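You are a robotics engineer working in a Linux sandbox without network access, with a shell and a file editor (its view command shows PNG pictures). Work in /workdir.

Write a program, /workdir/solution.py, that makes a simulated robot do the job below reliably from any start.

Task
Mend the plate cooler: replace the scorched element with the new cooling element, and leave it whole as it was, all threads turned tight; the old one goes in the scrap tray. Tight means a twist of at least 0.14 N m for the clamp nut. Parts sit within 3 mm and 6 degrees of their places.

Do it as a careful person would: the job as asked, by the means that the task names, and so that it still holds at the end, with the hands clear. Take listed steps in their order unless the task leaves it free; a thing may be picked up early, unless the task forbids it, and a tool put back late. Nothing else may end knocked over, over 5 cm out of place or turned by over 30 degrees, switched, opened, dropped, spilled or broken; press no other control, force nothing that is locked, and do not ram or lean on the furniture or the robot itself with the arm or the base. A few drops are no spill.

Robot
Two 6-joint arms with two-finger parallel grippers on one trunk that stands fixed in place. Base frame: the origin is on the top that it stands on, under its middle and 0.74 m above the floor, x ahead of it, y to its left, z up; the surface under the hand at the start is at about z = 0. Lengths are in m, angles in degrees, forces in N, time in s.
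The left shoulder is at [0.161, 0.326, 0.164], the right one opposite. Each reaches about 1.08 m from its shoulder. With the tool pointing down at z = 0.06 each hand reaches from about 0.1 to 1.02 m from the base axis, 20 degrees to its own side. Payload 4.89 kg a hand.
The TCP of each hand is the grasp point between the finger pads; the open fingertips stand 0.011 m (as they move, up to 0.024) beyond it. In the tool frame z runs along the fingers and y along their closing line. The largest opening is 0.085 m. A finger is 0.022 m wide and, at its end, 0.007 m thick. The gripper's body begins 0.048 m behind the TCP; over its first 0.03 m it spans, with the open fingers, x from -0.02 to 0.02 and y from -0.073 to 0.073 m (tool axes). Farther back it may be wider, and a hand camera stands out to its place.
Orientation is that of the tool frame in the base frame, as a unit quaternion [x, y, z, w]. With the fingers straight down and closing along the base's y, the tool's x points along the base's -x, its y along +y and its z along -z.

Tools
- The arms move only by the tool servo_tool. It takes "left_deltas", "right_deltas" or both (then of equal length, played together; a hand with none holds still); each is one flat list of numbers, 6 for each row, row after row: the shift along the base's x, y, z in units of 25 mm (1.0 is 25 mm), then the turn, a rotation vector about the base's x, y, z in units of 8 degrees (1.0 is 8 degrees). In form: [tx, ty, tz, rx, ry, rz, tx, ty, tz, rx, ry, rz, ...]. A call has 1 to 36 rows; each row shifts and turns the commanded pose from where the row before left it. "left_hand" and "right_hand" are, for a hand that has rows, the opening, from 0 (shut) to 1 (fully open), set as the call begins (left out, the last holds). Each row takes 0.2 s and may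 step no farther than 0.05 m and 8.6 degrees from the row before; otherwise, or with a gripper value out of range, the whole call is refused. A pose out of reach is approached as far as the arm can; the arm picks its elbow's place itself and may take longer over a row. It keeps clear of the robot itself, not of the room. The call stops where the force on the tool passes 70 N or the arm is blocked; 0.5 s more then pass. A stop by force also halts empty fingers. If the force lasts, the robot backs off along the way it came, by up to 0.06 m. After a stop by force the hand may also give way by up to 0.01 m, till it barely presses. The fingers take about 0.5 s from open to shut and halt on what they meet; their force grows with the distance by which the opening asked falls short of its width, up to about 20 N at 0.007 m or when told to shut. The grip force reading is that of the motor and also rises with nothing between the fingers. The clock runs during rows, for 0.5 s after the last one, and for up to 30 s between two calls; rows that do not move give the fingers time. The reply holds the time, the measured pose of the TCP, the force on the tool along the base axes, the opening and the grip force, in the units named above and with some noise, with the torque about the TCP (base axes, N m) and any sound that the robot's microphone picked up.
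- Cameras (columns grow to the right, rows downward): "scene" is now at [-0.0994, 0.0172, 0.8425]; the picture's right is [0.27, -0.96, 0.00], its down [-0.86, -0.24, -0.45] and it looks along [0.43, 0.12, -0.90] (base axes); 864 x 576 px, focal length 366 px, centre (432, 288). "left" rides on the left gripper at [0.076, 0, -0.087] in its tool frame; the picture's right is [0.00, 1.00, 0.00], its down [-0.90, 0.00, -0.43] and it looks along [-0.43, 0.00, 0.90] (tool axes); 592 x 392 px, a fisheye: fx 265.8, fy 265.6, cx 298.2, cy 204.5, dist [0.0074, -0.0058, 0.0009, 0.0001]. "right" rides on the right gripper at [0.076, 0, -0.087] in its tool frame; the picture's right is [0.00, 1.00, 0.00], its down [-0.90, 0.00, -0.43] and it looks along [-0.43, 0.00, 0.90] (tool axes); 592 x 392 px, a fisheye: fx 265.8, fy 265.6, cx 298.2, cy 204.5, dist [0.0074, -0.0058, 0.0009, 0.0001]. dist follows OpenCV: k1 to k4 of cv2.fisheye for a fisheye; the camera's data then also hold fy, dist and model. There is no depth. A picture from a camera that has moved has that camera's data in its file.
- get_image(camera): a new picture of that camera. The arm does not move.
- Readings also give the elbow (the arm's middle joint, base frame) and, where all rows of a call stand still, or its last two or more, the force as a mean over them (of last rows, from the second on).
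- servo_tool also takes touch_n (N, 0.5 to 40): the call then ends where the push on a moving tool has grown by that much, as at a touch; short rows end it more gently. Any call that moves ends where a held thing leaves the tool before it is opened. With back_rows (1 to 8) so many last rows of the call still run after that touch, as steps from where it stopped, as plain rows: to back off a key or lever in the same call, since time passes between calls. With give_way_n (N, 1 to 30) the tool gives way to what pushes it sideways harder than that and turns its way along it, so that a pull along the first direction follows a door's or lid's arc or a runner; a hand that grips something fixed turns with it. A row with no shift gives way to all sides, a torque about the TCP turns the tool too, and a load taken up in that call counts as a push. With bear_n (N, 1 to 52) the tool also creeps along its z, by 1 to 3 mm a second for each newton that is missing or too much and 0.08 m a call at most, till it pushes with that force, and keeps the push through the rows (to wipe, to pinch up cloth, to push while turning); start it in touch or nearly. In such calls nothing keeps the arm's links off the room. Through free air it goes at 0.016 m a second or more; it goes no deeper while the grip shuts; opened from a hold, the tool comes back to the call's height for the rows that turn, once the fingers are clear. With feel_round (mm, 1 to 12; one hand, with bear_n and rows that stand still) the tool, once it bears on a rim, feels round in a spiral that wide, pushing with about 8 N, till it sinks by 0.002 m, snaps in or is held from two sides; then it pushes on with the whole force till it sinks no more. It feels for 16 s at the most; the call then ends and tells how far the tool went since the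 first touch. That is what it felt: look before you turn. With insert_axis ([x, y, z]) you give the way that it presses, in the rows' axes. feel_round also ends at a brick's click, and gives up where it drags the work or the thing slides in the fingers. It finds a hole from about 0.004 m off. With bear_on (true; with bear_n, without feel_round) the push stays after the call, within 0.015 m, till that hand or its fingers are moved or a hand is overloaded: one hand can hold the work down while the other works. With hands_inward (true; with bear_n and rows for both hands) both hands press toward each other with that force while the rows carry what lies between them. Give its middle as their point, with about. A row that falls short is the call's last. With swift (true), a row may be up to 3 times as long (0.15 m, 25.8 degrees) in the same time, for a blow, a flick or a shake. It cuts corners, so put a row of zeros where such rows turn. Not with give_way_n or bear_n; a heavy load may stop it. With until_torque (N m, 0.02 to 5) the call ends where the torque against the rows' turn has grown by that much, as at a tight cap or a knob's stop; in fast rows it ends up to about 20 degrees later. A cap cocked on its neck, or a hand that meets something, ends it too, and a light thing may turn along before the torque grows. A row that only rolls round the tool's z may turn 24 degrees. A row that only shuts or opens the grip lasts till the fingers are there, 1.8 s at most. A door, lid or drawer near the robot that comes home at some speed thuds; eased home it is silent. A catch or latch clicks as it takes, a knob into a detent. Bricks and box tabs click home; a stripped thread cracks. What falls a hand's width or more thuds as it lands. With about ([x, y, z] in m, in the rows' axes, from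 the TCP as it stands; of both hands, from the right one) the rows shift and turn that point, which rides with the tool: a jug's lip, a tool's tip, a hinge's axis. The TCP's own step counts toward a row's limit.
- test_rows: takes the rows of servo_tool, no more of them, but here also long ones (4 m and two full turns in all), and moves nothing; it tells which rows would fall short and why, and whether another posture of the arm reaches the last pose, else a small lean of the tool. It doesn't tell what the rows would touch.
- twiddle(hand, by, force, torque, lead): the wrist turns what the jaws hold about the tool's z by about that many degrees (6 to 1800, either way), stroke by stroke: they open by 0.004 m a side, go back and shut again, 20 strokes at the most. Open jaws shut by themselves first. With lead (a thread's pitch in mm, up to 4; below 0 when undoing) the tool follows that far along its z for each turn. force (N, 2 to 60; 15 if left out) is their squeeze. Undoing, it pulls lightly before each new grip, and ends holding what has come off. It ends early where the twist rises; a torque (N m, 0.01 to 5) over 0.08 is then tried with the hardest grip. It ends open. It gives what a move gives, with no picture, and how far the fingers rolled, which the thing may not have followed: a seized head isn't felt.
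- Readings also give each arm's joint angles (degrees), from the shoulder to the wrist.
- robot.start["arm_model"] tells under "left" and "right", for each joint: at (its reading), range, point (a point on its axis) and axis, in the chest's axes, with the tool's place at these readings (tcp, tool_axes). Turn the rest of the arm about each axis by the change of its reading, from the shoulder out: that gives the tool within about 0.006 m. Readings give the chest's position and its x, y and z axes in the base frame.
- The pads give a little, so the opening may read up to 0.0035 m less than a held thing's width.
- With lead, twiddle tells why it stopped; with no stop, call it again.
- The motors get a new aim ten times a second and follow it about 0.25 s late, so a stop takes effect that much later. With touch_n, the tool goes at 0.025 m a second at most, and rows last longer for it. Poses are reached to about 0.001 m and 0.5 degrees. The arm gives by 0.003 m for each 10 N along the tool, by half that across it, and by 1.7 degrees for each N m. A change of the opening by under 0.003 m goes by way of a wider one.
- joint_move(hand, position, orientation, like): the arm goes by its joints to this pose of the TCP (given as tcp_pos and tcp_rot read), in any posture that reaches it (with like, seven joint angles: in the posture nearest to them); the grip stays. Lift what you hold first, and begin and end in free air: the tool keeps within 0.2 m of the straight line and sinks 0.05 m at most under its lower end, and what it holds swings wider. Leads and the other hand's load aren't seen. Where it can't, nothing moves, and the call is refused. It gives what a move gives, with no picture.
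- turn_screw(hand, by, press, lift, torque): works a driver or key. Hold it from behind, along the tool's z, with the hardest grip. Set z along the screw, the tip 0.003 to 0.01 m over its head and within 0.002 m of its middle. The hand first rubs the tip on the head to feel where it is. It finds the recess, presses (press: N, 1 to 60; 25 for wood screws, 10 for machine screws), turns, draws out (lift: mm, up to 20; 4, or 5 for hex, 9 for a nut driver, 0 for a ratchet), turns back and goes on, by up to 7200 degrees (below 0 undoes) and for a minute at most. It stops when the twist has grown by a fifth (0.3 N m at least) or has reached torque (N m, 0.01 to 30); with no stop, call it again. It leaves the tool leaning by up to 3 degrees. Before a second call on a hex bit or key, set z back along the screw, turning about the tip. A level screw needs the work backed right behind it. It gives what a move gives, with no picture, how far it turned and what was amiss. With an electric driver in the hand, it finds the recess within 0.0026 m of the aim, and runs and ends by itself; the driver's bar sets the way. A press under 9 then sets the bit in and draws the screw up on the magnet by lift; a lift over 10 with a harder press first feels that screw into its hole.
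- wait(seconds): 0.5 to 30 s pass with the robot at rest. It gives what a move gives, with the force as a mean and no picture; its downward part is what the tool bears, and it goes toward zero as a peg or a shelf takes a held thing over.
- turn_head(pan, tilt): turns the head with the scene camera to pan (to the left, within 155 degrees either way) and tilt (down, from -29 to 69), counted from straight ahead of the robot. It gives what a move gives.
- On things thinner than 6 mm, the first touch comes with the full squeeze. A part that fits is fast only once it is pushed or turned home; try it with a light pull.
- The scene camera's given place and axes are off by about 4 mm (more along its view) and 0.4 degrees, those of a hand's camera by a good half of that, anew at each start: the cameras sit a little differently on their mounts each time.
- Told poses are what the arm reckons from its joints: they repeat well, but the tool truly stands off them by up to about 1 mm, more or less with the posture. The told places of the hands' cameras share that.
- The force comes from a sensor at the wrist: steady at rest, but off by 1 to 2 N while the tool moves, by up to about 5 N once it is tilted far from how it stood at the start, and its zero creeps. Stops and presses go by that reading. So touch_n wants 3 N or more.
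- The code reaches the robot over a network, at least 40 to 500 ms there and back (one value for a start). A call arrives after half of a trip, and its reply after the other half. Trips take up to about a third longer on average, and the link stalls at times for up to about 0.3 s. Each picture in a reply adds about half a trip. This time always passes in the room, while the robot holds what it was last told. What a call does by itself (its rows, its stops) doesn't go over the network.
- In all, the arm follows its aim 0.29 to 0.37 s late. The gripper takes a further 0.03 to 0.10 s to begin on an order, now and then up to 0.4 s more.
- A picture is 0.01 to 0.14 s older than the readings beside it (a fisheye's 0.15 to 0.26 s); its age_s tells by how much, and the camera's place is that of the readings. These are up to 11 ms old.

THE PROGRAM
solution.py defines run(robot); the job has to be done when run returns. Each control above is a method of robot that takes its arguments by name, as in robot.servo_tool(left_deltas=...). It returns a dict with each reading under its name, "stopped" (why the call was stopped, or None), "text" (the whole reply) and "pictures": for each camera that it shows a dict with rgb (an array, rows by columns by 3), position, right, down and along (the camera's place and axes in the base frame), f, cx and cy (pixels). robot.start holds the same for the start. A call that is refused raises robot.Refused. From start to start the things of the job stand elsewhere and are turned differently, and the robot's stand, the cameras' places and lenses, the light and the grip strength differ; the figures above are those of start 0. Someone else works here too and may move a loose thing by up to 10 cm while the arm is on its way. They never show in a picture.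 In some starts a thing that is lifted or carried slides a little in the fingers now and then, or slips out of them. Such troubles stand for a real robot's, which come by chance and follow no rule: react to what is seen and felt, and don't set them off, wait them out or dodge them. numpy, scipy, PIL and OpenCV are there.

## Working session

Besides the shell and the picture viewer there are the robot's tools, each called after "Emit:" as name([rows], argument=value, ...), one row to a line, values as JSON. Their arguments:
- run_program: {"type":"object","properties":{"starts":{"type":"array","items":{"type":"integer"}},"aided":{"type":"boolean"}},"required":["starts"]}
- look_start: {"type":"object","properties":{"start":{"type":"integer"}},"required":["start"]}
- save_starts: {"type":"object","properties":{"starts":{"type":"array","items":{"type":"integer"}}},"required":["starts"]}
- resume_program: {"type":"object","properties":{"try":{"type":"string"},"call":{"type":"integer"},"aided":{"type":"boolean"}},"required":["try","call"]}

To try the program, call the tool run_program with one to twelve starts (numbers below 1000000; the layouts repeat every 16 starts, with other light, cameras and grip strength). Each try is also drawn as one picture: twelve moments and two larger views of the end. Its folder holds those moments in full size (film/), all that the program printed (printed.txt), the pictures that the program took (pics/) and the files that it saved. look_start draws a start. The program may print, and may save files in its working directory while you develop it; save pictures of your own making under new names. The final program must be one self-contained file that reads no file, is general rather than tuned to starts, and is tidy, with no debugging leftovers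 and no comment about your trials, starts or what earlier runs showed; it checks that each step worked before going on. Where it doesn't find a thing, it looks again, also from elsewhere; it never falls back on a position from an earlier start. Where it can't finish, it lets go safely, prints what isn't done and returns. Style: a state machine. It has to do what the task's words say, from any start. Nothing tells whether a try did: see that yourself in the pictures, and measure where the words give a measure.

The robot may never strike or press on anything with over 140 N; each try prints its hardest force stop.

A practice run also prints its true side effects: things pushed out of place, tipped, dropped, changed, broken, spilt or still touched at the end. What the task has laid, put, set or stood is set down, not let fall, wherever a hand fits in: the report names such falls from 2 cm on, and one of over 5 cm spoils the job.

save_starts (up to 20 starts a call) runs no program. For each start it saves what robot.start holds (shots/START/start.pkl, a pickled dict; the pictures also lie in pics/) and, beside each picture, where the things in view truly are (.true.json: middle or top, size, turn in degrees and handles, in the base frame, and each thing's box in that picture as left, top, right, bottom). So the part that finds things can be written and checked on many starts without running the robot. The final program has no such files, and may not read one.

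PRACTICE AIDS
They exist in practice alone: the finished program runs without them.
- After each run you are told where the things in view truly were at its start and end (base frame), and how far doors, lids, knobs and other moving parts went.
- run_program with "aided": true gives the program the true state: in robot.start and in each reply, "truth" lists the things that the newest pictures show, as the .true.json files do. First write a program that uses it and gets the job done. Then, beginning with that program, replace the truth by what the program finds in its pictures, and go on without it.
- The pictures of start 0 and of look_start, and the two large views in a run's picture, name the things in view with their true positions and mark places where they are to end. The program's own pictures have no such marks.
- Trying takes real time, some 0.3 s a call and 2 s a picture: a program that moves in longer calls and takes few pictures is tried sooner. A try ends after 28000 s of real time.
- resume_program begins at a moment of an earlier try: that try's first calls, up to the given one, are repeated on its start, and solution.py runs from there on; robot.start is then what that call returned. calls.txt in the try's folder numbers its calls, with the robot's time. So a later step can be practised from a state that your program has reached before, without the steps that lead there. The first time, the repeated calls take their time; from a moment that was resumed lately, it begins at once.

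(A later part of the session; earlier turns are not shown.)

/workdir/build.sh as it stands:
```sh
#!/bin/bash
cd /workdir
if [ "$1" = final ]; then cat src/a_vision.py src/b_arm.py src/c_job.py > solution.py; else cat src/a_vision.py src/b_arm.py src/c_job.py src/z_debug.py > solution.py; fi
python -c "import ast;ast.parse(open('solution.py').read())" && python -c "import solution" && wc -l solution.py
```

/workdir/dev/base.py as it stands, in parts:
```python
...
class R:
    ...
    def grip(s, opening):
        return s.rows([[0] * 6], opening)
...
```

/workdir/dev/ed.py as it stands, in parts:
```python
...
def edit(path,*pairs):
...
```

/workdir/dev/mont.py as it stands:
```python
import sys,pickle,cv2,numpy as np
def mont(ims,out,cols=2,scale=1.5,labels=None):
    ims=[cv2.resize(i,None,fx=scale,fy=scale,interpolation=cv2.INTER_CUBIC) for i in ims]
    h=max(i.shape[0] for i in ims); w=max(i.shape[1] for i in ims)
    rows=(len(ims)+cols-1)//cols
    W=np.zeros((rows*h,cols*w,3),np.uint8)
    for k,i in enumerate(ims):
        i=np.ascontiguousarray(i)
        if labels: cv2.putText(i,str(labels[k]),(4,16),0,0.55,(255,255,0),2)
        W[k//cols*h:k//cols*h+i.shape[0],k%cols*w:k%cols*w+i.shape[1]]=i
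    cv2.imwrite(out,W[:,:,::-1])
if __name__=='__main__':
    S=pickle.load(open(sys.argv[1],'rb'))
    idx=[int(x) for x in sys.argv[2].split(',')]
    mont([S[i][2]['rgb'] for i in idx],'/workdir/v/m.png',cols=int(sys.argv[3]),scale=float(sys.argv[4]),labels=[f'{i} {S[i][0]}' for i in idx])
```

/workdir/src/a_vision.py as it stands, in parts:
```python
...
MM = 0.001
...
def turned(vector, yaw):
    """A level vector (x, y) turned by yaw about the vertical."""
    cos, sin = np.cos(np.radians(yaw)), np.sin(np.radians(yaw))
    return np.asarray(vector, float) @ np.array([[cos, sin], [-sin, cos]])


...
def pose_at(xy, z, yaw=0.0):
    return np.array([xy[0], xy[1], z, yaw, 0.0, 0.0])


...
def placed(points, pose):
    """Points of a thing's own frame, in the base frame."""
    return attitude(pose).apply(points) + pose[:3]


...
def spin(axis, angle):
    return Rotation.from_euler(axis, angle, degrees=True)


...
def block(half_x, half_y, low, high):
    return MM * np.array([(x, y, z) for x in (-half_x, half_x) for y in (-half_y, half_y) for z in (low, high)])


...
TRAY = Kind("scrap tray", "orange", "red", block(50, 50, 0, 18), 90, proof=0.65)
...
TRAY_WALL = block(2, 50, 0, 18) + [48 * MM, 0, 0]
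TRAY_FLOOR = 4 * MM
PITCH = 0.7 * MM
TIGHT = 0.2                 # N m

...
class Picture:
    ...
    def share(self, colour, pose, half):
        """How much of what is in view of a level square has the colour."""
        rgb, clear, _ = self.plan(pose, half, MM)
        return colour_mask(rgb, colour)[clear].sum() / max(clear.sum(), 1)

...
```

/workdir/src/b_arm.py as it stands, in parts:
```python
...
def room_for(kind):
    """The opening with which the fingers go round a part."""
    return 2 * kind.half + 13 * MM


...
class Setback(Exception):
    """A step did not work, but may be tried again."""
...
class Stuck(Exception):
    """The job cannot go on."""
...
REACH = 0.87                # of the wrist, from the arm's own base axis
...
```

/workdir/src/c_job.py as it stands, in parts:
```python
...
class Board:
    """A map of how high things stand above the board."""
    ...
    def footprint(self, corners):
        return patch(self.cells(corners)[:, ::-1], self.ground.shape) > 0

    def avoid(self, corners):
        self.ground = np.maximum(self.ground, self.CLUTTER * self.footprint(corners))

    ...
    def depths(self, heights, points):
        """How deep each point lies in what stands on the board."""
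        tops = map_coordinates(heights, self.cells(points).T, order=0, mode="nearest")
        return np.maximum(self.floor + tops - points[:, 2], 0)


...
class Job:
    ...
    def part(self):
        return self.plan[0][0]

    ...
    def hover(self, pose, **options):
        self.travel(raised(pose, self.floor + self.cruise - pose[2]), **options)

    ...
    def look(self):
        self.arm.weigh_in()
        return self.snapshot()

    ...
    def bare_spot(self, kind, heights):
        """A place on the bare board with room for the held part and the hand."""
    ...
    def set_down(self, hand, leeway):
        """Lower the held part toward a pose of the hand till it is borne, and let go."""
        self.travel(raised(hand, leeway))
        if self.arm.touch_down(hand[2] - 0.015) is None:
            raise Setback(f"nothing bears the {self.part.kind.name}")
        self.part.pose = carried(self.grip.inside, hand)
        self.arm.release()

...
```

```bash
cd /workdir && sed -n 1,345p src/c_job.py
```

```text
# ---------------------------------------------------------------- the board

TRAVEL = 0.147              # the TCP above the board where a held part clears the whole cooler
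OVERVIEW = 0.27
BOARD_AHEAD = 0.21          # from the cooler's middle to the board's far edge, behind which the leaflet stands


class Board:
    """A map of how high things stand above the board."""
    CELL = 3 * MM
    CLUTTER = 9 * MM        # the height taken for whatever is not bare board

    def __init__(self, picture, cooler):
        rgb, clear, self.places = picture.plan(pose_at(cooler, cooler[2]), 0.45, self.CELL)
        bare = cv2.medianBlur((colour_mask(cv2.blur(rgb, (3, 3)), "board") & clear).astype(np.uint8), 3)
        self.floor, self.ground = cooler[2], np.where(bare, 0, self.CLUTTER)
        self.ground[self.places[..., 0] > cooler[0] + BOARD_AHEAD + 0.02] = TRAVEL
        self.ground[np.linalg.norm(self.places, axis=-1) < 0.17] = 1.0      # the robot's trunk

    def cells(self, points):
        return (points[:, :2] - self.places[0, 0]) / self.CELL

    def footprint(self, corners):
        return patch(self.cells(corners)[:, ::-1], self.ground.shape) > 0

    def avoid(self, corners):
        self.ground = np.maximum(self.ground, self.CLUTTER * self.footprint(corners))

    def heights(self, bodies):
        """The map with bodies on it, each given by its corners."""
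        heights = self.ground
        for corners in bodies:
            heights = np.maximum(heights, (corners[:, 2].max() - self.floor) * self.footprint(corners))
        return heights

    def depths(self, heights, points):
        """How deep each point lies in what stands on the board."""
        tops = map_coordinates(heights, self.cells(points).T, order=0, mode="nearest")
        return np.maximum(self.floor + tops - points[:, 2], 0)


# ---------------------------------------------------------------- the job

ASIDE = pose_at((0.40, -0.25), 0.33)    # where the right hand leaves the head camera's view free
TRIES = 30                  # states that one step of the plan may take


@dataclass(eq=False)
class Part:
    """Its place is one of: fitted, started (a nut on its thread), hand, tray,
    aside (flat on the board), sighted (lying anywhere else) and astray (to be looked for)."""
    kind: Kind
    place: str
    stud: int = 0           # 1 or -1 for a part that belongs on one stud
    pose: np.ndarray = None  # where it was last known to be loose


class Job:
    """The state machine. Each state does one thing, checks it and returns the next state."""

    def __init__(self, robot):
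        self.robot, self.arm = robot, Arm(robot)
        self.mount, self.board_colour = np.zeros(6), np.ones(3)
        self.cooler = None          # the pose of its underside; its z is the board's
        self.plate_offset = np.zeros(6)
        self.tray = self.board = None
        self.grip = None            # the grasp in which the part is held
        self.failed = []            # poses of the hand in which it has not got hold of the part
        self.cruise = TRAVEL
        self.tries = 0
        self.nuts = [Part(NUT, "fitted", stud) for stud in (-1, 1)]
        stack = self.nuts + [Part(COLLAR, "fitted", stud) for stud in (-1, 1)]
        stack += [Part(kind, "fitted") for kind in (GUARD, FAN, SINK)]
        self.old, self.new = Part(OLD_ELEMENT, "fitted"), Part(NEW_ELEMENT, "astray")
        self.parts = stack + [self.old, self.new]
        self.plan = [(part, "aside") for part in stack] + [(self.old, "tray"), (self.new, "fitted")]
        self.plan += [(part, "fitted") for part in reversed(stack)]

    @property
    def part(self):
        return self.plan[0][0]

    @property
    def floor(self):
        return self.cooler[2]

    def run(self):
        state = self.make_room
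        while state:
            try:
                state = state()
            except Setback as setback:
                print(f"Trying again: {setback}.")
                if isinstance(setback, Slipped):
                    self.arm.load, self.part.place = None, "astray"
                    self.part.pose = pose_at(self.arm.pose, self.floor)
                state = self.next_step if state not in (self.give_up, self.withdraw) else None
            except (Stuck, self.robot.Refused) as trouble:
                print(f"Stopping: {trouble}.")
                state = self.give_up if state not in (self.give_up, self.withdraw) else None

    # ------------------------------------------------------------ getting about

    def travel(self, pose, **options):
        """Bring the hand over everything to a pose."""
        arm, cruise = self.arm, self.floor + self.cruise
        if not arm.load:
            arm.release()
        if arm.aim[2] < cruise - 2 * MM:
            arm.level(cruise, step=0.015)
        arm.move(raised(pose, max(cruise - pose[2], 0)), **options)
        if pose[2] < cruise:
            arm.level(pose[2], step=0.02)
        if apart(arm.pose, pose) > 5 * MM:
            raise Setback("the hand does not reach the place")

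    def hover(self, pose, **options):
        self.travel(raised(pose, self.floor + self.cruise - pose[2]), **options)

    def snapshot(self):
        return Picture(self.robot.get_image(camera="right")["pictures"]["right"], self.mount, self.board_colour)

    def look(self):
        self.arm.weigh_in()
        return self.snapshot()

    def look_down_on(self, xy, yaw, height, **options):
        """A picture with the camera straight above a place, or as near to it as the hand may go."""
        tcp = xy[:2] + turned((CAMERA_BACK, 0), yaw)
        tcp[0] = min(tcp[0], self.cooler[0] + BOARD_AHEAD + 0.05)
        out = tcp - self.arm.axis
        out *= np.clip(np.hypot(*out), 0.35, REACH - 0.03) / np.hypot(*out)
        self.travel(pose_at(self.arm.axis + out, self.floor + height, yaw), **options)
        return self.look()

    def probe(self, face, above=6 * MM, below=6 * MM):
        """Feel with shut fingers for a face that should be at a pose. Gives its height, or None."""
        tips = fingertips(0)
        self.travel(raised(face, tips + above), width=0.0)
        touch = self.arm.touch_down(face[2] + tips - below)
        return None if touch is None else touch - tips

    # ------------------------------------------------------------ where things are

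    def seat(self, part):
        offset = turned((part.stud * STUD_OFFSET,) * 2, self.cooler[3])
        return pose_at(self.cooler[:2] + offset, self.floor + part.kind.seat, self.cooler[3])

    def on_cooler(self, pose):
        return apart(pose, self.cooler) < 0.09

    def others(self, part):
        """The kinds and poses of the other parts, as far as they are known."""
        return [(other.kind, self.seat(other) if other.place in ("fitted", "started") else other.pose)
                for other in self.parts if other is not part and other.place != "astray"]

    def heights(self, part):
        """The map of the board with everything but one part on it."""
        bodies = [placed(kind.body, pose) for kind, pose in self.others(part)]
        bodies += [placed(PLATE.body, self.cooler)]
        bodies += [placed(STUD + [stud * STUD_OFFSET, stud * STUD_OFFSET, 0], self.cooler) for stud in (-1, 1)]
        bodies += [placed(spin("z", side).apply(TRAY_WALL), self.tray) for side in range(0, 360, 90)]
        return self.board.heights(bodies)

    def measure_cooler(self):
        """The cooler has play in its frame, so find its plate anew."""
        for height in (TRAVEL, TRAVEL + 0.04):
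            picture = self.look_down_on(self.cooler, self.cooler[3], height)
            plate = fit([picture], PLATE, self.cooler + self.plate_offset)
            if plate.support > PLATE.proof:
                self.cooler = plate.pose - self.plate_offset
                return picture
        raise Setback("the cooler's plate does not lie as it did")

    def outlooks(self, near):
        """Places and pictures of them: first a given one, then others all over the board."""
        yield near[:2], self.look_down_on(near[:2] - (0.03, 0), 0, OVERVIEW - 0.05, width=0.0)
        for offset in ((0, 0), (0, 0.22), (0, -0.22), (0.13, 0.12), (0.13, -0.12), (-0.1, 0.12), (-0.1, -0.12)):
            place = self.cooler[:2] + offset
            yield place, self.look_down_on(place - (0.04, 0), 0, OVERVIEW)

    def find_tray(self):
        if self.tray is not None and self.see_tray(self.tray):
            return
        for place, picture in self.outlooks(self.cooler if self.tray is None else self.tray):
            if any(self.arm.reaches(rough) and self.see_tray(rough)
                   for rough in picture.search(TRAY, place, 0.35, self.floor)[:2]):
                return
        raise Stuck("the scrap tray is not to be found")

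    def see_tray(self, near):
        """Look from above for the tray's rim near a place. Gives the picture if it is there."""
        picture = self.look_down_on(near, self.cooler[3], 0.17)
        for rough in picture.search(TRAY, near, 0.15, self.floor):
            tray = fit([picture], TRAY, rough, range(6))
            if tray.support > TRAY.proof and abs(tray.pose[2] - self.floor) < 0.025:
                self.tray = tray.pose
                return picture
        return None

    def tray_is_filled(self):
        picture = self.see_tray(self.tray)
        return bool(picture) and picture.share("orange", raised(self.tray, TRAY_FLOOR), 0.04) < 0.9

    def clues(self, part):
        """Lines on which the middle of a missing part may lie, each from the board up, and how far off it may be."""
        kind, levels = part.kind, self.floor + np.array([[0.01 * level + 3 * MM] for level in range(12)])
        last = self.cooler if part.pose is None else part.pose
        at_last, at_cooler = (np.hstack([np.tile(pose[:2], (len(levels), 1)), levels]) for pose in (last, self.cooler))
        likely = [(at_cooler[2:], 0.022 if kind.symmetry else 0.05), (at_last, 0.05)] if part.pose is not None else []
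        if likely and apart(last, self.cooler) < 0.04:
            yield likely.pop(0)
        tried = []
        for place, picture in self.outlooks(last):
            known = [picture.project(other.middle(pose)) for other, pose in self.others(part) if other.half == kind.half]
            for middle in sightings(picture, kind, np.array([*place, self.floor + kind.height / 2]), 0.25):
                if (all(apart(picture.project(middle), pixel) > 6 for pixel in known)
                        and all(apart(middle, other) > 0.012 for other in tried)
                        and middle[0] < self.cooler[0] + BOARD_AHEAD):
                    tried.append(middle)
                    yield picture.behind(middle, levels), 0.022
            while likely:
                yield likely.pop()

    def examine(self, part, line, radius):
        """Look from four sides for a part near a line. Tells whether it is there, and notes how it lies."""
        kind, high = part.kind, apart(line[-1], self.cooler) < 0.06 and apart(line[len(line) // 2], self.cooler) < 0.06
        middle = line[-3 if high else 1]
        pictures = [self.look_down_on(middle[:2] + offset, 0, 0.22 if high else self.cruise, width=0.0)
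                    for offset in ((-0.01, -0.07), (-0.075, 0), (-0.01, 0.07), (0.02, 0))]
        pose = locate(pictures, kind, line, radius, [other.middle(pose) for other, pose in self.others(part)])
        if pose is None:
            return False
        part.pose, part.place = pose, "sighted"
        if tilt(pose) < 4:
            part.pose = kind.lying(kind.middle(pose), spin("z", pose[3]))
            if abs(part.pose[2] - self.floor) < 2 * MM and not self.on_cooler(pose):
                part.pose[2], part.place = self.floor, "aside"
        return True

    def feel_on_cooler(self, part):
        """Feel for a flat part that has dropped onto the cooler. Tells whether it is there."""
        seat = self.seat(part)
        lowest = raised(seat, 3 * MM)
        top = self.probe(lowest, above=self.floor + self.cruise - fingertips(0) - lowest[2], below=0)
        if top is not None:
            part.pose, part.place = pose_at(seat, max(top - part.kind.height, seat[2]), seat[3]), "sighted"
        return top is not None

    def find(self, part):
        may_be_felt = part.kind.symmetry and part.pose is not None and apart(part.pose, self.cooler) < 0.06
        for line, radius in self.clues(part):
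            if self.examine(part, line, radius) or may_be_felt and self.feel_on_cooler(part):
                return
            may_be_felt = False
        raise Stuck(f"the {part.kind.name} is not to be found")

    # ------------------------------------------------------------ room for the hand

    def hindrance(self, kind, hand, heights):
        """A measure of what is in the way of the hand at a pose, and of how awkward that pose is."""
        hand[3] = nearest(hand[3], self.arm.middle_yaw(hand), 360)
        hindrance = self.board.depths(heights, placed(hand_points(kind), hand)).sum() / MM
        hindrance += tilt(hand) / 10 + abs(hand[3] - self.cooler[3]) / 200
        return hindrance if self.arm.reaches(hand) else np.inf

    def best_grasp(self, kind, pose, heights):
        """The least hindered way to grasp a part, and that hindrance."""
        def cost(grasp):
            repeats = sum(np.all(abs(grasp.hand - hand) < [0.01] * 3 + [20, 12, 12]) for hand in self.failed)
            return self.hindrance(kind, grasp.hand, heights) + 10 * (not grasp.snug) + 40 * repeats

        return min(((grasp, cost(grasp)) for grasp in grasps(kind, pose)), key=lambda entry: entry[1])

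    def bare_spot(self, kind, heights):
        """A place on the bare board with room for the held part and the hand."""
        room = np.array([kind.half + 17 * MM, room_for(kind) / 2 + 25 * MM])
        cells = 2 * np.ceil((room if self.grip.snug else room[[1, 1]]) / Board.CELL).astype(int) + 1
        fits = cv2.erode((heights == 0).astype(np.uint8), np.ones(cells, np.uint8), borderValue=0) > 0
        offset = self.board.places - self.cooler[:2]
        fits &= (abs(offset[..., 1]) > 0.125) & (offset[..., 0] > -0.03) & (offset[..., 0] < 0.145)
        fits &= np.linalg.norm(self.board.places - self.arm.axis, axis=-1) < REACH - 0.04
        if not fits.any():
            raise Stuck(f"there is no room for the {kind.name} on the board")
        wish = (0.14, -0.25) if self.grip.rest != self.grip.pitch else (0, 0)
        closest = np.linalg.norm(offset[fits] - wish, axis=-1).argmin()
        return pose_at(self.board.places[fits][closest], self.floor, self.cooler[3])

    # ------------------------------------------------------------ states: getting ready

    def make_room(self):
        if swing_left_arm_back(self.robot)["stopped"]:
            raise Stuck("the left arm cannot make room")
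        return self.find_cooler

    def find_cooler(self):
        """Look for the blue guard with the head camera, and from above for its two red nuts."""
        middle = pose_at((0.4, 0.1), 0.0)
        for pan, nod in ((20, 65), (0, 55), (45, 55), (-30, 55)):
            self.arm.level(ASIDE[2])
            self.arm.move(ASIDE, width=0.0)
            self.robot.turn_head(pan=pan, tilt=nod)
            shot = self.robot.get_image(camera="scene")["pictures"]["scene"]
            scene = Picture(shot, board=Picture(shot).usual_colour(middle, 0.3))
            for rough in scene.search(GUARD, middle, 0.55, GUARD.seat):
                if scene.share("red", rough, 0.06) > 0.01 and self.arm.reaches(rough) and self.see_cooler(rough):
                    return self.calibrate
        raise Stuck("the cooler is not to be found")

    def see_cooler(self, rough):
        self.cooler, self.board_colour = pose_at(rough, 0.0), np.ones(3)
        self.board_colour = self.look_down_on(rough, 0, OVERVIEW).usual_colour(self.cooler, 0.13)
        picture = self.snapshot()
        for pose in picture.search(GUARD, rough, 0.06, rough[2]):
            guard = fit([picture], GUARD, pose, (0, 1, 2, 3))
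            floor = guard.pose[2] - GUARD.seat
            nuts = picture.search(NUT, guard.pose, 0.045, floor + NUT.seat)
            if guard.support > GUARD.proof and len(nuts) == 2:
                yaw = nearest(guard.pose[3], bearing(nuts[0] - nuts[1]) - 45, 90)
                self.cooler = pose_at(guard.pose, floor, nearest(yaw, 0, 180))
                return True
        return False

    def calibrate(self):
        """Find the hand camera's true place from views of the cooler, and the guard's height by touch."""
        guard, pictures, poses = raised(self.cooler, GUARD.seat), [], []
        views = [(0, (-0.02, side), 0.19) for side in (0.1, -0.1)]
        views += [(yaw, offset, height) for yaw in (-90, 0, 90, 180)
                  for offset, height in (((0, 0), 0.155), ((-0.08, 0), 0.21))]
        for yaw, offset, height in views:
            picture = self.look_down_on(guard[:2] + turned(offset, yaw), yaw, height)
            for rough in picture.search(GUARD, guard, 0.02, guard[2])[:1]:
                found = fit([picture], GUARD, pose_at(rough, guard[2], guard[3]), (0, 1, 2, 3))
                if found.support > GUARD.proof:
                    pictures.append(picture)
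                    poses.append(found.pose)
        if len(pictures) < 7:
            raise Setback("the guard was not seen from all sides")
        top = self.probe(raised(np.mean(poses, axis=0), GUARD.height), above=14 * MM, below=14 * MM)
        if top is None:
            raise Setback("the guard was not felt")
        mount, cooler, miss = fit_mount(pictures, poses, top)
        if miss > 0.4:
```

```bash
cd /workdir && sed -n 345,669p src/c_job.py; cat src/z_debug.py
```

```text
        if miss > 0.4:
            raise Setback("the views of the cooler do not agree")
        self.mount, self.cooler, self.plate_offset = mount, cooler, np.zeros(6)
        self.measure_cooler()
        self.cooler, self.plate_offset = cooler, self.cooler - cooler
        return self.survey

    def survey(self):
        """Map the board, and find the scrap tray and the new element."""
        board = Board(self.look_down_on(self.cooler[:2] - (0.02, 0), 0, OVERVIEW + 0.03), self.cooler)
        self.find_tray()
        self.find(self.new)
        self.board = board
        return self.next_step

    # ------------------------------------------------------------ states: the plan

    def next_step(self):
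        while self.plan and self.part.place == self.plan[0][1]:
            print(f"{self.part.kind.name}: {self.part.place}")
            self.plan.pop(0)
            self.tries, self.cruise = 0, TRAVEL
        self.tries += 1
        if self.tries > TRIES:
            raise Stuck("the same step has failed again and again")
        if self.board is None:
            return self.find_cooler
        if not self.plan:
            return self.inspect
        part, goal = self.plan[0]
        if part.place == "hand" and (goal == "aside" or not self.grip.snug):
            return self.lay_aside
        if part.place == "hand":
            return self.scrap if goal == "tray" else self.start_nut if part.kind is NUT else self.fit_on
        if part.place == "fitted":
            return self.unscrew if part.kind is NUT else self.lift_off
        return {"started": self.run_down, "astray": self.search}.get(part.place, self.pick_up)

    def search(self):
        self.cruise = TRAVEL + 0.025
        self.find(self.part)
        return self.next_step

    # ------------------------------------------------------------ states: taking parts

    def go_round(self, kind, pose, grasp, width):
        """Bring the open fingers down round a part."""
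        down = -(attitude(grasp.hand) * spin("y", -grasp.pitch)).apply(UP)
        start = grasp.hand - [*down * (np.ptp(placed(kind.body, pose) @ down) + 4 * MM), 0, 0, 0]
        if grasp.snug:
            self.travel(start, width=width)
        else:
            self.hover(start, width=width)
            self.arm.weigh_in()
            if self.arm.touch_down(start[2], force=5):
                raise Setback(f"the hand met something on its way to the {kind.name}")
        if self.arm.move(grasp.hand, step=5 * MM, touch_n=6):
            if (grasp.hand - self.arm.pose)[:3] @ down > (2 * MM if grasp.snug else kind.height / 2):
                raise Setback(f"the fingers met something on their way round the {kind.name}")
            self.arm.level(self.arm.z + MM)

    def take(self, pose, grasp):
        """The fingers are shut on the part, which lies at the pose. Lift it clear of everything."""
        arm, kind = self.arm, self.part.kind
        middle = attitude(arm.pose).inv().apply(kind.middle(pose) - arm.pose[:3]) * [1, 0, 1]
        grasp.inside, grasp.hand = kind.lying(middle, attitude(grasp.inside)), arm.pose
        if grasp.snug:
            arm.stay()
            grasp.picture = self.snapshot()
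        self.grip, arm.load, self.part.place = grasp, kind, "hand"
        level = pose_of(arm.aim[:3], attitude(arm.aim) * spin("y", -grasp.pitch))
        if tilt(level) > 4:
            rise = 1.4 * kind.half * np.sin(np.radians(tilt(level)))
            arm.move(pitched(arm.aim[:3] + UP * rise, nearest(level[3], arm.aim[3], 360), grasp.pitch),
                     step=2 * MM, give_way_n=3)
        for _ in range(4):
            if not self.on_cooler(pose) or not arm.level(self.floor + self.cruise, step=5 * MM, touch_n=3.5):
                self.failed = []
                return
            arm.stay(5, give_way_n=1.5)
        arm.release()
        self.part.place, self.part.pose = "astray", pose
        raise Setback(f"the {kind.name} is caught on the cooler")

    def unscrew(self):
        arm, part = self.arm, self.part
        self.measure_cooler()
        nut = self.seat(part)
        nut[2] = part.pose[2] if part.place == "sighted" else nut[2]
        nut[3], high = arm.yaw_limits(nut)
        self.go_round(NUT, nut, plain_grasp(NUT, nut), room_for(NUT))
        for _ in range(12):
            arm.grasp(NUT)
            arm.roll_to(high)
            if not self.thread_holds():
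                loose = pose_at(arm.pose, arm.z - NUT.hold, high)
                self.take(loose, plain_grasp(NUT, loose))
                return self.next_step
            nut[2] += PITCH * (high - nut[3]) / 360
            arm.level(nut[2] + NUT.hold)
            arm.roll_to(nut[3], wait=1, width=2 * NUT.half + 10 * MM)
        raise Setback("the nut does not come off")

    def thread_holds(self):
        """Draw the held nut up, a little at a time, till its thread is felt to hold it."""
        for _ in range(3):
            self.arm.level(self.arm.aim[2] + 2 * MM, settle=3)
            if self.arm.force[2] < -1.7:
                return True
        return False

    def lift_off(self):
        part, kind = self.part, self.part.kind
        if part is self.old:
            self.find_tray()
        self.measure_cooler()
        part.pose, part.place = self.seat(part), "astray"
        grasp = plain_grasp(kind, part.pose)
        self.go_round(kind, part.pose, grasp, room_for(kind))
        self.arm.grasp(kind)
        self.take(part.pose, grasp)
        return self.next_step

    def pick_up(self):
        part, kind = self.part, self.part.kind
        if kind is NUT and apart(part.pose, self.seat(part)) < 3 * MM and tilt(part.pose) < 10:
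            return self.unscrew
        heights, sighted, part.place = self.heights(part), part.place == "sighted", "astray"
        grasp, hindrance = self.best_grasp(kind, part.pose, heights)
        if hindrance == np.inf:
            raise Stuck(f"the {kind.name} lies out of reach")
        self.failed.append(grasp.hand.copy())
        grasp.snug &= not self.on_cooler(part.pose)
        if grasp.snug:
            grasp = self.confirm(part, grasp.hand[3], sighted)
        roomy = kind.symmetry and apart(part.pose, self.cooler) < 0.02
        self.go_round(kind, part.pose, grasp, FULL_OPENING if roomy else room_for(kind))
        self.arm.grasp(kind)
        self.take(part.pose, grasp)
        return self.next_step

    def confirm(self, part, yaw, feel):
        """Measure a part that lies flat, its height by touch if need be. Gives the grasp nearest to a yaw."""
        kind = part.kind
        if feel:
            top = self.probe(pose_at(part.pose, part.pose[2] + kind.height, yaw), below=3 * MM)
            if top is None:
                raise Setback(f"the {kind.name} is not felt where it was seen")
            part.pose[2] = top - kind.height
        height = TRAVEL if kind.symmetry else 0.1
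        self.travel(pose_at(part.pose, self.floor + height, yaw), width=room_for(kind))
        picture = self.look()
        found = fit([picture], kind, fit([picture], kind, part.pose).pose)
        if found.support < kind.proof or picture.cover(kind, found.pose) < 0.4:
            raise Setback(f"the {kind.name} does not lie where it did")
        part.pose = found.pose
        part.pose[3] = nearest(found.pose[3], yaw, kind.symmetry) if kind.symmetry else yaw
        return plain_grasp(kind, part.pose)

    # ------------------------------------------------------------ states: putting parts down

    def set_down(self, hand, leeway):
        """Lower the held part toward a pose of the hand till it is borne, and let go."""
        self.travel(raised(hand, leeway))
        if self.arm.touch_down(hand[2] - 0.015) is None:
            raise Setback(f"nothing bears the {self.part.kind.name}")
        self.part.pose = carried(self.grip.inside, hand)
        self.arm.release()

    def lay_aside(self):
        part, kind, grip = self.part, self.part.kind, self.grip
        heights = self.heights(part)
        spot = self.bare_spot(kind, heights)

        def cost(hand):
            return self.hindrance(kind, hand, heights) + self.best_grasp(kind, carried(grip.inside, hand), heights)[1]

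        hand = min((grip.resting(kind, spot + [0, 0, 0, yaw, 0, 0]) for yaw in (0, 90, 180, 270)), key=cost)
        try:
            if grip.snug:
                self.hover(hand)
                beside = spot - [*turned((kind.half / 2, 0), hand[3]), 0, 0, 0, 0]
                if self.look().share("board", beside, kind.half) < 0.8:
                    raise Setback("something lies on the spot")
            self.set_down(hand, 0.012 if grip.snug else 0.03)
        except Setback:
            self.board.avoid(placed(kind.body, spot))
            raise
        part.place = "aside" if grip.snug else "astray"
        return self.next_step

    def scrap(self):
        if not self.see_tray(self.tray):
            self.lay_aside()
            self.find_tray()
            return self.next_step
        floor = pose_at(self.tray, self.tray[2] + TRAY_FLOOR, self.cooler[3])
        self.set_down(self.grip.resting(OLD_ELEMENT, floor), 0.025)
        self.old.place = "astray"
        if self.tray_is_filled():
            self.old.place = "tray"
        return self.next_step

    # ------------------------------------------------------------ states: fitting parts

    def bring_over(self, yaw, rim):
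        """Bring the held part over its seat, just above a rim. Gives the pose of the hand with the part home."""
        kind, seat = self.part.kind, self.seat(self.part)
        home = self.grip.resting(kind, pose_at(seat, seat[2], yaw))
        above = raised(home, self.floor + rim + 6 * MM - seat[2])
        if kind is NEW_ELEMENT:     # it cannot be made out against the white plate
            self.hover(home + [*turned((0.06, 0), yaw), 0, 0, 0, 0])
        else:
            self.travel(above)
        moved = slide(self.grip.picture, self.look(), kind, carried(self.grip.inside, self.grip.hand))
        if moved > 1.2 and self.tries < TRIES / 2:
            self.grip.snug = False
            raise Setback(f"the {kind.name} has slid in the fingers")
        if kind is NEW_ELEMENT:
            self.travel(above)
        return home

    def feel_for_hole(self):
        self.arm.stay(3, bear_n=6, feel_round=3)

    def fit_on(self):
        arm, part, kind = self.arm, self.part, self.part.kind
        home = self.bring_over(self.cooler[3], kind.seat + kind.height if kind is NEW_ELEMENT else STUD_TOP)[2]
        arm.touch_down(home - 3 * MM, force=4)
        if arm.z > home + 1.5 * MM:
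            self.feel_for_hole()
            arm.touch_down(home - 3 * MM, force=4)
        if arm.z > home + 3 * MM:
            self.grip.snug = False
            self.take(carried(self.grip.inside, arm.pose), self.grip)
            raise Setback(f"the {kind.name} does not go home")
        arm.release()
        part.pose, part.place = self.seat(part), "astray"
        self.check_seat(part)
        return self.next_step

    def check_seat(self, part):
        """Take a part as fitted if its top is at the right height or, for a collar, if it is seen on its stud."""
        kind, top = part.kind, raised(self.seat(part), part.kind.height)
        felt = top[2] if kind is COLLAR else self.probe(top)
        picture = self.measure_cooler()
        if felt is None or abs(felt - top[2]) > 1.5 * MM or kind is COLLAR and picture.cover(kind, self.seat(part)) < 0.3:
            raise Setback(f"the {kind.name} does not sit well")
        part.place = "fitted"

    def start_nut(self):
        """Set the nut on its stud and turn it till a pull shows that the thread has taken it."""
        arm = self.arm
        low, high = arm.yaw_limits(self.seat(self.part))
        on_rim = self.bring_over(high, STUD_TOP)[2] + STUD_TOP - NUT.seat
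        arm.touch_down(on_rim - 8 * MM)
        if arm.z > on_rim - 1.3 * MM:
            self.feel_for_hole()
        for _ in range(3):
            z = arm.z
            arm.level(z - MM)
            arm.roll_to(low, until_torque=0.08)
            if self.thread_holds():
                arm.level(z - MM)
                arm.load, self.part.place = None, "started"
                return self.next_step
            arm.roll_to(high)
            arm.touch_down(on_rim - 8 * MM)
        self.grip.snug = False
        raise Setback("the nut does not take the thread")

    def run_down(self):
        """Turn a started nut down in long, light strokes, then tight."""
        arm, part, seat = self.arm, self.part, self.seat(self.part)
        low, high = arm.yaw_limits(seat)
        if apart(arm.pose, seat) > 3 * MM or arm.z > seat[2] + NUT.hold + 8 * MM:
            nut = pose_at(seat, seat[2] + 2 * MM, high)
            self.go_round(NUT, nut, plain_grasp(NUT, nut), room_for(NUT))
        for _ in range(9):
            arm.roll_to(high, wait=1, width=2 * NUT.half + 10 * MM)
            arm.move(pose_at(seat, max(arm.aim[2] - PITCH * (high - low) / 360, seat[2] + NUT.hold), high))
            arm.grasp(NUT, width=2 * NUT.half - 3.7 * MM)
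            if arm.roll_to(low, until_torque=0.08):
                break
        part.pose, part.place = seat, "astray"
        if not any(arm.tighten() for _ in range(4)):
            raise Setback("the nut does not get tight")
        self.check_seat(part)
        return self.next_step

    # ------------------------------------------------------------ states: the end

    def inspect(self):
        """Try both nuts once more and see that the scorched element still lies in the tray."""
        for nut in map(self.seat, self.nuts):
            self.go_round(NUT, nut, plain_grasp(NUT, nut), room_for(NUT))
            if not any(self.arm.tighten() for _ in range(2)):
                raise Setback("a nut is not tight")
        self.find_tray()
        if not self.tray_is_filled():
            self.old.place = "astray"
            self.plan.append((self.old, "tray"))
            raise Setback("the scorched element is not in the tray")
        print("The cooler is mended.")
        return self.withdraw

    def give_up(self):
        doings = {"aside": "take off the", "tray": "scrap the", "fitted": "fit the"}
        left = [f"{doings[goal]} {part.kind.name}" for part, goal in self.plan]
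        print("Not done:", ", ".join(left + ["the last check"]) + ".")
        if self.arm.load:
            try:
                self.lay_aside()
            except (Setback, Stuck):
                self.arm.load = None
                self.arm.touch_down(self.floor)
        return self.withdraw

    def withdraw(self):
        self.arm.release()
        self.arm.level(max(self.arm.z, OVERVIEW), step=0.015)


def run(robot):
    Job(robot).run()


# ================= development wrapper =================
import time as _time, pickle as _pickle, traceback as _tb, os as _os, io as _io
np.set_printoptions(suppress=True, precision=1, linewidth=220)
_K = np.array([1000, 1000, 1000, 1, 1, 1])
_DROPS = []


class _Spy:
    def __init__(s, robot):
        s._r = robot; s.start = robot.start; s.Refused = robot.Refused; s.n = 0; s.pic = 0; s.truth = {}; s.t0 = _time.time(); s.clock = 0
        s.f = open('trace.txt', 'w')
    def log(s, *a):
        print(*a, file=s.f, flush=True)
    def __getattr__(s, name):
        def call(**kw):
            rep = getattr(s._r, name)(**kw); s.n += 1
            if name == 'get_image':
                s.pic += 1
                T = [f"{t['name']}:{np.round(np.array(t['centre']) * 1000).astype(int).tolist()},{t.get('yaw')},{t.get('tilt')}".replace(' ', '') for t in rep.get('truth', []) if 'centre' in t and any(k in t['name'] for k in ('nut', 'collar', 'guard', 'fan', 'sink', 'element', 'plate', 'tray'))]
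                new = [t for t in T if t not in s.truth]; s.truth = {t: 1 for t in T} | {t: 1 for t in s.truth if not any(t.split(':')[0] == u.split(':')[0] for u in T)}
                s.log(f'  #{s.n} pic', ' '.join(new)); return rep
            s.clock = rep['clock']
            o = {k: round(float(v), 2) for k, v in kw.items() if 'deltas' not in k and k != 'hand'}
            d = np.array(kw.get('right_deltas', [0] * 6)).reshape(-1, 6)
            extra = [l for l in rep['text'].split('\n') if l and not l.startswith(('left', 'right', 'chest', 'head', 'clock', 'stopped'))]
            p = pose_of(rep['right_tcp_pos'], Rotation.from_quat(rep['right_tcp_rot']) * FINGERS_DOWN) * _K
            s.log(f"  #{s.n} t={rep['clock']:.0f} {name[:5]} {len(d)}r d={(d.sum(0) * ROW_UNITS * _K)[[0,1,2,5]]} {o or ''} p={p[:3]} {p[3:].round().astype(int)} F={rep['right_wrist_force']} Tz={rep['right_wrist_torque'][2]} w={rep['right_opening'] * 1000:.1f} g={rep['right_gripper_force']} {(rep['stopped'] or '')[:150]} {extra or ''}".replace('right_hand', 'h'))
            return rep
        return call


_KINDS = {k.name: k for k in (NUT, COLLAR, GUARD, FAN, SINK, NEW_ELEMENT, OLD_ELEMENT)}


def _freeze(job):
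    d = {k: v for k, v in vars(job).items() if k not in ('robot', 'arm', 'grip', 'parts', 'plan', 'nuts', 'old', 'new', 'board')}
    d['P'] = [{k: v for k, v in vars(p).items() if k != 'kind'} for p in job.parts]
    d['plan'] = [(job.parts.index(p), g) for p, g in job.plan]
    a = job.arm
    d['A'] = dict(aim=a.aim, target=a.target, tare=a.tare, load=a.load and a.load.name, start={k: job.robot.start[k] for k in ('arm_model', 'chest position')})
    if job.board is not None:
        import zlib
        d['B'] = (job.board.floor, job.board.places[0, 0].copy(), job.board.ground.shape, zlib.compress(job.board.ground.tobytes()))
    if job.grip: d['G'] = {k: v for k, v in vars(job.grip).items() if k != 'picture'}
    return _pickle.loads(_pickle.dumps(d))


def _thaw(job, d):
    A = d.pop('A'); a = job.arm
    a.aim, a.target, a.tare, a.load = A['aim'], A['target'], A['tare'], _KINDS.get(A['load'])
    for p, v in zip(job.parts, d.pop('P')): vars(p).update(v)
    job.plan = [(job.parts[i], g) for i, g in d.pop('plan')]
    if 'B' in d:
        import zlib
        b = job.board = Board.__new__(Board); b.floor, o, shape, z = d.pop('B')
        b.ground = np.frombuffer(zlib.decompress(z)).reshape(shape).copy()
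        b.places = o + Board.CELL * np.stack(np.meshgrid(np.arange(shape[0]), np.arange(shape[1]), indexing='ij'), -1)
    G = d.pop('G', None)
    vars(job).update(d)
    if G:
        job.grip = Grasp(**G); job.grip.picture = job.snapshot() if a.load else None


def _harness(spy, holder):
    """Practice only: open the fingers in mid-carry, as _DROPS says: (plan steps left, phase, share of the way)."""
    rng = np.random.default_rng(int(spy.start['pictures']['right']['rgb'].sum()) if spy.start.get('pictures') else 1)
    todo = _DROPS(rng) if callable(_DROPS) else list(_DROPS)
    spy.log('DROPS', todo)
    plain = Arm.play
    def play(arm, path, width=None, **options):
        job = holder[0]
        if arm.load and job.plan and len(path) > 2:
            shift = path[-1] - arm.aim
            phase = 'carry' if np.hypot(*shift[:2]) > 0.05 else 'up' if shift[2] > 0.02 else 'down' if shift[2] < -0.01 else None
            for entry in todo:
                if entry[0] == len(job.plan) and entry[1] == phase:
                    todo.remove(entry); cut = min(int(entry[2] * len(path)), len(path) - 2); kind = arm.load
                    if cut: plain(arm, path[:cut])
                    arm.load = None; spy.log('DROP', kind.name, entry); G['print'](f'drop {kind.name} {phase}')
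                    plain(arm, path[cut:cut + 2], width=2 * kind.half + 0.006)
                    arm.level(max(arm.aim[2], job.floor + TRAVEL)); arm.load = kind
                    return plain(arm, [arm.aim] * 3, width=0.0)
        return plain(arm, path, width, **options)
    G = globals(); Arm.play = play


def run(robot):
    spy = _Spy(robot); G = globals(); plain = print; states = {}; holder = []; depth = [0]
    def both(*a):
        spy.log('PRINT', *a)
        if not str(a[0]).endswith((': aside', ': fitted', ': tray')): plain(f'[{spy.n}]', str(a[0]).replace('Trying again: the ', '~')[:90], *a[1:])
    G['print'] = lambda *a, **k: plain(*a, **k) if k else both(*a)
    def wrap(owner, name, show, quiet=False):
        f = owner[name] if isinstance(owner, dict) else getattr(owner, name)
        def g(*a, **k):
            depth[0] += quiet
            try: r = f(*a, **k)
            finally: depth[0] -= quiet
            if not depth[0]: spy.log('   ', name, show(a, r))
            return r
        owner.__setitem__(name, g) if isinstance(owner, dict) else setattr(owner, name, g)
    P = lambda p: None if p is None else np.round(np.asarray(p) * _K[:len(p)], 1).tolist()
    wrap(G, 'fit', lambda a, r: f'{a[1].name} {np.round(r.pose * _K, 2).tolist()} {r.support:.2f}')
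    wrap(G, 'slide', lambda a, r: f'{a[2].name} {r:.2f}')
    wrap(G, 'fit_mount', lambda a, r: f'{np.round(r[0] * _K, 2).tolist()} {np.round(r[1] * _K, 2).tolist()} {r[2]:.2f}', True)
    wrap(G, 'locate', lambda a, r: f'{a[1].name} line {P(a[2][0])}..{P(a[2][-1])} r={a[3]} -> {P(r)}' + ('' if r is None else f' mid {P(a[1].middle(r))} tilt {tilt(r):.0f}'), True)
    wrap(G, 'sightings', lambda a, r: f'{a[1].name} {[P(p) for p in r]}', True)
    wrap(Picture, 'search', lambda a, r: f'{a[1].name} {[P(p[:4]) for p in r]}')
    wrap(Picture, 'share', lambda a, r: f'{a[1]} {r:.2f}')
    wrap(Picture, 'cover', lambda a, r: f'{a[1].name} {r:.2f}')
    wrap(Job, 'probe', lambda a, r: f'{None if r is None else round((r - a[1][2]) * 1000, 1)}')
    wrap(Job, 'best_grasp', lambda a, r: f'{P(r[0].hand)} pitch {r[0].pitch}->{r[0].rest} snug {r[0].snug} cost {r[1]:.1f}')
    for name in STATES:
        def deco(f, name=name):
            def g(self):
                spy.log(f'STATE {name} {self.part.kind.name if self.plan else ""} left={len(self.plan)} call={spy.n} real={_time.time() - spy.t0:.0f}')
                _pickle.dump((self.mount, self.board_colour), open('cal.pkl', 'wb'))
                states[spy.n] = _freeze(self)
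                open('states.pkl', 'wb').write(_pickle.dumps(states))
                return f(self)
            return g
        setattr(Job, name, deco(getattr(Job, name)))
    try:
        if '_RESUME' in G:
            d = _pickle.loads(_RESUME); spy.start = {**d['A']['start'], **robot.start}; spy.n = _RESUME_CALL
            job = Job(spy); _thaw(job, d); job.make_room = getattr(job, _RESUME_STATE)
        else:
            job = Job(spy)
        holder.append(job)
        if _DROPS: _harness(spy, holder)
        job.run()
    except Exception:
        plain(_tb.format_exc()[-700:]); spy.log(_tb.format_exc())
    plain(f'end t={spy.clock:.0f} calls={spy.n} real={_time.time() - spy.t0:.0f}')


STATES = ['make_room', 'find_cooler', 'calibrate', 'survey', 'search', 'unscrew', 'lift_off', 'lay_aside', 'scrap', 'pick_up', 'fit_on', 'start_nut', 'run_down', 'inspect', 'give_up', 'withdraw']
```

```bash
cd /workdir && ls runs | tail -8 && python - <<'P'
import json,glob
for s in (0,1):
    f=sorted(glob.glob(f'shots/{s}/pics/*scene*.true.json'))
    d=json.load(open(f[0]))
    for t in (d if isinstance(d,list) else d.get('things',d)):
        print(s,{k:v for k,v in t.items() if k!='box'})
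P
cat dev/ed.py dev/ld.py
```

```text
014_start30
014_start31
014_start32
014_start34
014_start36
014_start37
015_start40
015_start41
0 {'name': 'cooling element', 'centre': [0.265, 0.36, 0.022], 'size': [0.04, 0.04, 0.005], 'yaw': -90.0, 'tilt': 0, 'foot_top_z': [0.02, 0.025]}
0 {'name': 'heat sink', 'centre': [0.3, 0.17, 0.053], 'size': [0.059, 0.059, 0.024], 'yaw': -90.0, 'tilt': 0, 'foot_top_z': [0.041, 0.065]}
0 {'name': 'square fan', 'centre': [0.3, 0.17, 0.075], 'size': [0.059, 0.059, 0.02], 'yaw': -90.0, 'tilt': 0, 'foot_top_z': [0.065, 0.085]}
0 {'name': 'filter guard', 'centre': [0.3, 0.17, 0.09], 'size': [0.059, 0.059, 0.009], 'yaw': -90.0, 'tilt': 0, 'foot_top_z': [0.085, 0.094]}
0 {'name': 'stud collar', 'centre': [0.325, 0.195, 0.1], 'size': [0.013, 0.013, 0.011], 'yaw': -90.0, 'tilt': 0, 'foot_top_z': [0.094, 0.105]}
0 {'name': 'stud collar', 'centre': [0.275, 0.145, 0.1], 'size': [0.013, 0.013, 0.011], 'yaw': -90.0, 'tilt': 0, 'foot_top_z': [0.094, 0.105]}
0 {'name': 'clamp nut', 'centre': [0.325, 0.195, 0.113], 'size': [0.021, 0.021, 0.015], 'yaw': -90.0, 'tilt': 0, 'foot_top_z': [0.105, 0.12]}
0 {'name': 'clamp nut', 'centre': [0.275, 0.145, 0.113], 'size': [0.021, 0.021, 0.015], 'yaw': -90.0, 'tilt': 0, 'foot_top_z': [0.105, 0.12]}
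0 {'name': 'scrap tray', 'top': [0.27, -0.05, 0.015], 'size': [0.09, 0.09], 'yaw': 90.0}
0 {'name': 'scrap tray', 'centre': [0.27, -0.05, 0.02], 'size': [0.1, 0.1, 0.018], 'yaw': -90.0, 'tilt': 0, 'foot_top_z': [0.011, 0.029]}
0 {'name': 'cold plate', 'centre': [0.3, 0.17, 0.062], 'size': [0.1, 0.1, 0.101], 'yaw': -90.0, 'tilt': 0, 'foot_top_z': [0.011, 0.112]}
0 {'name': 'beige project board', 'centre': [0.34, 0.17, 0.01], 'size': [0.8, 0.32, 0.02], 'yaw': -90.0, 'tilt': 0, 'foot_top_z': [0.0, 0.02]}
0 {'name': 'cooler leaflet', 'centre': [0.614, 0.18, 0.133], 'size': [0.42, 0.193, 0.265], 'yaw': -90.0, 'tilt': 0, 'foot_top_z': [0.0, 0.265]}
0 {'name': 'grey work sock', 'centre': [0.391, 0.701, 0.003], 'corners': [[0.189, 0.693, 0.002], [0.227, 0.622, 0.005], [0.572, 0.645, 0.006], [0.564, 0.705, 0.005]], 'top_z': 0.01, 'own_corners': [[0.575, 0.649, 0.006], [0.391, 0.79, 0.001], [0.189, 0.693, 0.002], [0.227, 0.622, 0.005]], 'lies_open': 1.0, 'neck': [0.413, 0.689, 0.002]}
0 {'name': 'grey work sock', 'centre': [0.391, 0.826, 0.003], 'corners': [[0.189, 0.818, 0.002], [0.227, 0.747, 0.005], [0.572, 0.77, 0.006], [0.564, 0.83, 0.005]], 'top_z': 0.01, 'own_corners': [[0.575, 0.774, 0.006], [0.391, 0.915, 0.001], [0.189, 0.818, 0.002], [0.227, 0.747, 0.005]], 'lies_open': 1.0, 'neck': [0.413, 0.814, 0.002]}
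1 {'name': 'cooling element', 'centre': [0.265, 0.36, 0.022], 'size': [0.04, 0.04, 0.005], 'yaw': -90.0, 'tilt': 0, 'foot_top_z': [0.02, 0.025]}
1 {'name': 'heat sink', 'centre': [0.3, 0.17, 0.053], 'size': [0.059, 0.059, 0.024], 'yaw': -90.0, 'tilt': 0, 'foot_top_z': [0.041, 0.065]}
1 {'name': 'square fan', 'centre': [0.3, 0.17, 0.075], 'size': [0.059, 0.059, 0.02], 'yaw': -90.0, 'tilt': 0, 'foot_top_z': [0.065, 0.085]}
1 {'name': 'filter guard', 'centre': [0.3, 0.17, 0.09], 'size': [0.059, 0.059, 0.009], 'yaw': -90.0, 'tilt': 0, 'foot_top_z': [0.085, 0.094]}
1 {'name': 'stud collar', 'centre': [0.325, 0.195, 0.1], 'size': [0.013, 0.013, 0.011], 'yaw': -90.0, 'tilt': 0, 'foot_top_z': [0.094, 0.105]}
1 {'name': 'stud collar', 'centre': [0.275, 0.145, 0.1], 'size': [0.013, 0.013, 0.011], 'yaw': -90.0, 'tilt': 0, 'foot_top_z': [0.094, 0.105]}
1 {'name': 'clamp nut', 'centre': [0.325, 0.195, 0.113], 'size': [0.021, 0.021, 0.015], 'yaw': -90.0, 'tilt': 0, 'foot_top_z': [0.105, 0.12]}
1 {'name': 'clamp nut', 'centre': [0.275, 0.145, 0.113], 'size': [0.021, 0.021, 0.015], 'yaw': -90.0, 'tilt': 0, 'foot_top_z': [0.105, 0.12]}
1 {'name': 'scrap tray', 'top': [0.166, 0.193, 0.013], 'size': [0.09, 0.09], 'yaw': 15.0}
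1 {'name': 'cooler leaflet', 'centre': [0.622, 0.192, 0.133], 'size': [0.42, 0.193, 0.265], 'yaw': -90.0, 'tilt': 0, 'foot_top_z': [0.0, 0.265]}
1 {'name': 'grey work sock', 'centre': [0.39, 0.701, 0.003], 'corners': [[0.189, 0.693, 0.002], [0.227, 0.622, 0.005], [0.571, 0.645, 0.006], [0.564, 0.706, 0.005]], 'top_z': 0.01, 'own_corners': [[0.575, 0.649, 0.006], [0.391, 0.79, 0.001], [0.189, 0.693, 0.002], [0.227, 0.622, 0.005]], 'lies_open': 1.0, 'neck': [0.413, 0.689, 0.002]}
1 {'name': 'beige project board', 'centre': [0.34, 0.17, 0.01], 'size': [0.8, 0.32, 0.02], 'yaw': -90.0, 'tilt': 0, 'foot_top_z': [0.0, 0.02]}
1 {'name': 'cold plate', 'centre': [0.3, 0.17, 0.062], 'size': [0.1, 0.1, 0.101], 'yaw': -90.0, 'tilt': 0, 'foot_top_z': [0.011, 0.112]}
1 {'name': 'grey work sock', 'centre': [0.39, 0.826, 0.003], 'corners': [[0.189, 0.818, 0.002], [0.227, 0.747, 0.005], [0.571, 0.77, 0.006], [0.564, 0.831, 0.005]], 'top_z': 0.01, 'own_corners': [[0.575, 0.774, 0.006], [0.391, 0.915, 0.001], [0.189, 0.818, 0.002], [0.227, 0.747, 0.005]], 'lies_open': 1.0, 'neck': [0.413, 0.814, 0.002]}
import sys
def edit(path,*pairs):
    p='/workdir/src/'+path; s=open(p).read()
    for a,b in pairs:
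        if isinstance(a,tuple):
            i=s.index(a[0]); j=s.index(a[1],i+1); s=s[:i]+b+s[j:]
        else:
            assert s.count(a)==1,(s.count(a),a); s=s.replace(a,b)
    open(p,'w').write(s)
import sys,pickle,json,glob,time; sys.path.insert(0,'/workdir'); sys.path.insert(0,'/workdir/dev')
import numpy as np, cv2
exec(open('/workdir/src/a_vision.py').read())
from mont import mont
np.set_printoptions(suppress=True,precision=2,linewidth=200)
K=np.array([1000,1000,1000,1,1,1])
def pics(run):
    """call number -> file"""
    calls=[int(l.split()[0][1:]) for l in open(f'/workdir/runs/{run}/trace.txt') if l.startswith('  #') and l.split()[1]=='pic']
    F=sorted(f for f in glob.glob(f'/workdir/runs/{run}/pics/*.png') if not f.split('/')[-1].startswith('000'))
    return dict(zip(calls,F))
def shot(f):
    d=json.load(open(f[:-4]+'.json')); d['rgb']=cv2.imread(f)[:,:,::-1].copy(); return d
def pic(run,call):
    m,b=pickle.load(open(f'/workdir/runs/{run}/cal.pkl','rb')); return Picture(shot(pics(run)[call]),m,b)
def show(run,calls,cols=3,scale=1,crop=None):
    P=pics(run); ims=[shot(P[c])['rgb'] for c in calls]
    if crop: ims=[i[crop[1]:crop[3],crop[0]:crop[2]] for i in ims]
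    mont(ims,'/workdir/v/m.png',cols,scale,calls)
```

```bash
cd /workdir && python - <<'P'
import sys; sys.path.insert(0,'/workdir/dev')
from ed import edit
edit('c_job.py',
(('    def heights(self, bodies):','    def depths('),'''    def heights(self, tray, bodies):
        """The map with the tray and bodies on it, each body given by its corners."""
        heights = np.where(self.footprint(placed(TRAY.body, tray)), 0, self.ground)
        walls = [placed(spin("z", side).apply(TRAY_WALL), tray) for side in range(0, 360, 90)]
        for corners in [placed(TRAY_BOTTOM, tray), *walls, *bodies]:
            heights = np.maximum(heights, max(corners[:, 2].max() - self.floor, MM) * self.footprint(corners))
        return heights

'''),
('''        bodies += [placed(spin("z", side).apply(TRAY_WALL), self.tray) for side in range(0, 360, 90)]
        return self.board.heights(bodies)''','''        return self.board.heights(self.tray, bodies)'''),
(('    def bare_spot(self','    # ------------------------------------------------------------ states: getting ready'),'''    def bare_spot(self, kind, heights):
        """A place on the bare board with room for the held part and, as far as can be had, for the hand."""
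        offset = self.board.places - self.cooler[:2]
        handy = (abs(offset[..., 1]) > 0.125) & (offset[..., 0] < 0.145)
        handy &= np.linalg.norm(self.board.places - self.arm.axis, axis=-1) < REACH - 0.04
        wish = (0.14, -0.25) if self.grip.rest != self.grip.pitch else (0, 0)
        for margins, back in (((17, 25), 0.03), ((12, 15), 0.06), ((6, 9), 0.09)):
            room = np.array([kind.half, room_for(kind) / 2]) + MM * np.array(margins)
            cells = 2 * np.ceil((room if self.grip.snug else room[[1, 1]]) / Board.CELL).astype(int) + 1
            fits = cv2.erode((heights == 0).astype(np.uint8), np.ones(cells, np.uint8), borderValue=0) > 0
            fits &= handy & (offset[..., 0] > -back)
            if fits.any():
                closest = np.linalg.norm(offset[fits] - wish, axis=-1).argmin()
                return pose_at(self.board.places[fits][closest], self.floor, self.cooler[3])
        raise Stuck(f"there is no room for the {kind.name} on the board")

'''),
(('        try:\n            if grip.snug:\n                self.hover(hand)','        part.place = "aside" if grip.snug'),'''        try:
            if grip.snug:
                self.hover(hand)
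                beside = spot - [*turned((kind.half / 2, 0), hand[3]), 0, 0, 0, 0]
                if self.look().share("board", beside, kind.half) < 0.8:
                    raise Setback("something lies on the spot")
            self.set_down(hand, 0.012 if grip.snug else 0.03)
        except Setback as setback:
            if not isinstance(setback, Slipped):
                self.board.avoid(placed(kind.body, spot))
            raise
'''),
)
edit('a_vision.py',
('''TRAY_FLOOR = 4 * MM
''','''TRAY_FLOOR = 4 * MM
TRAY_BOTTOM = block(50, 50, 0, TRAY_FLOOR / MM)
'''))
P
./build.sh
```

```text
1603 solution.py
```

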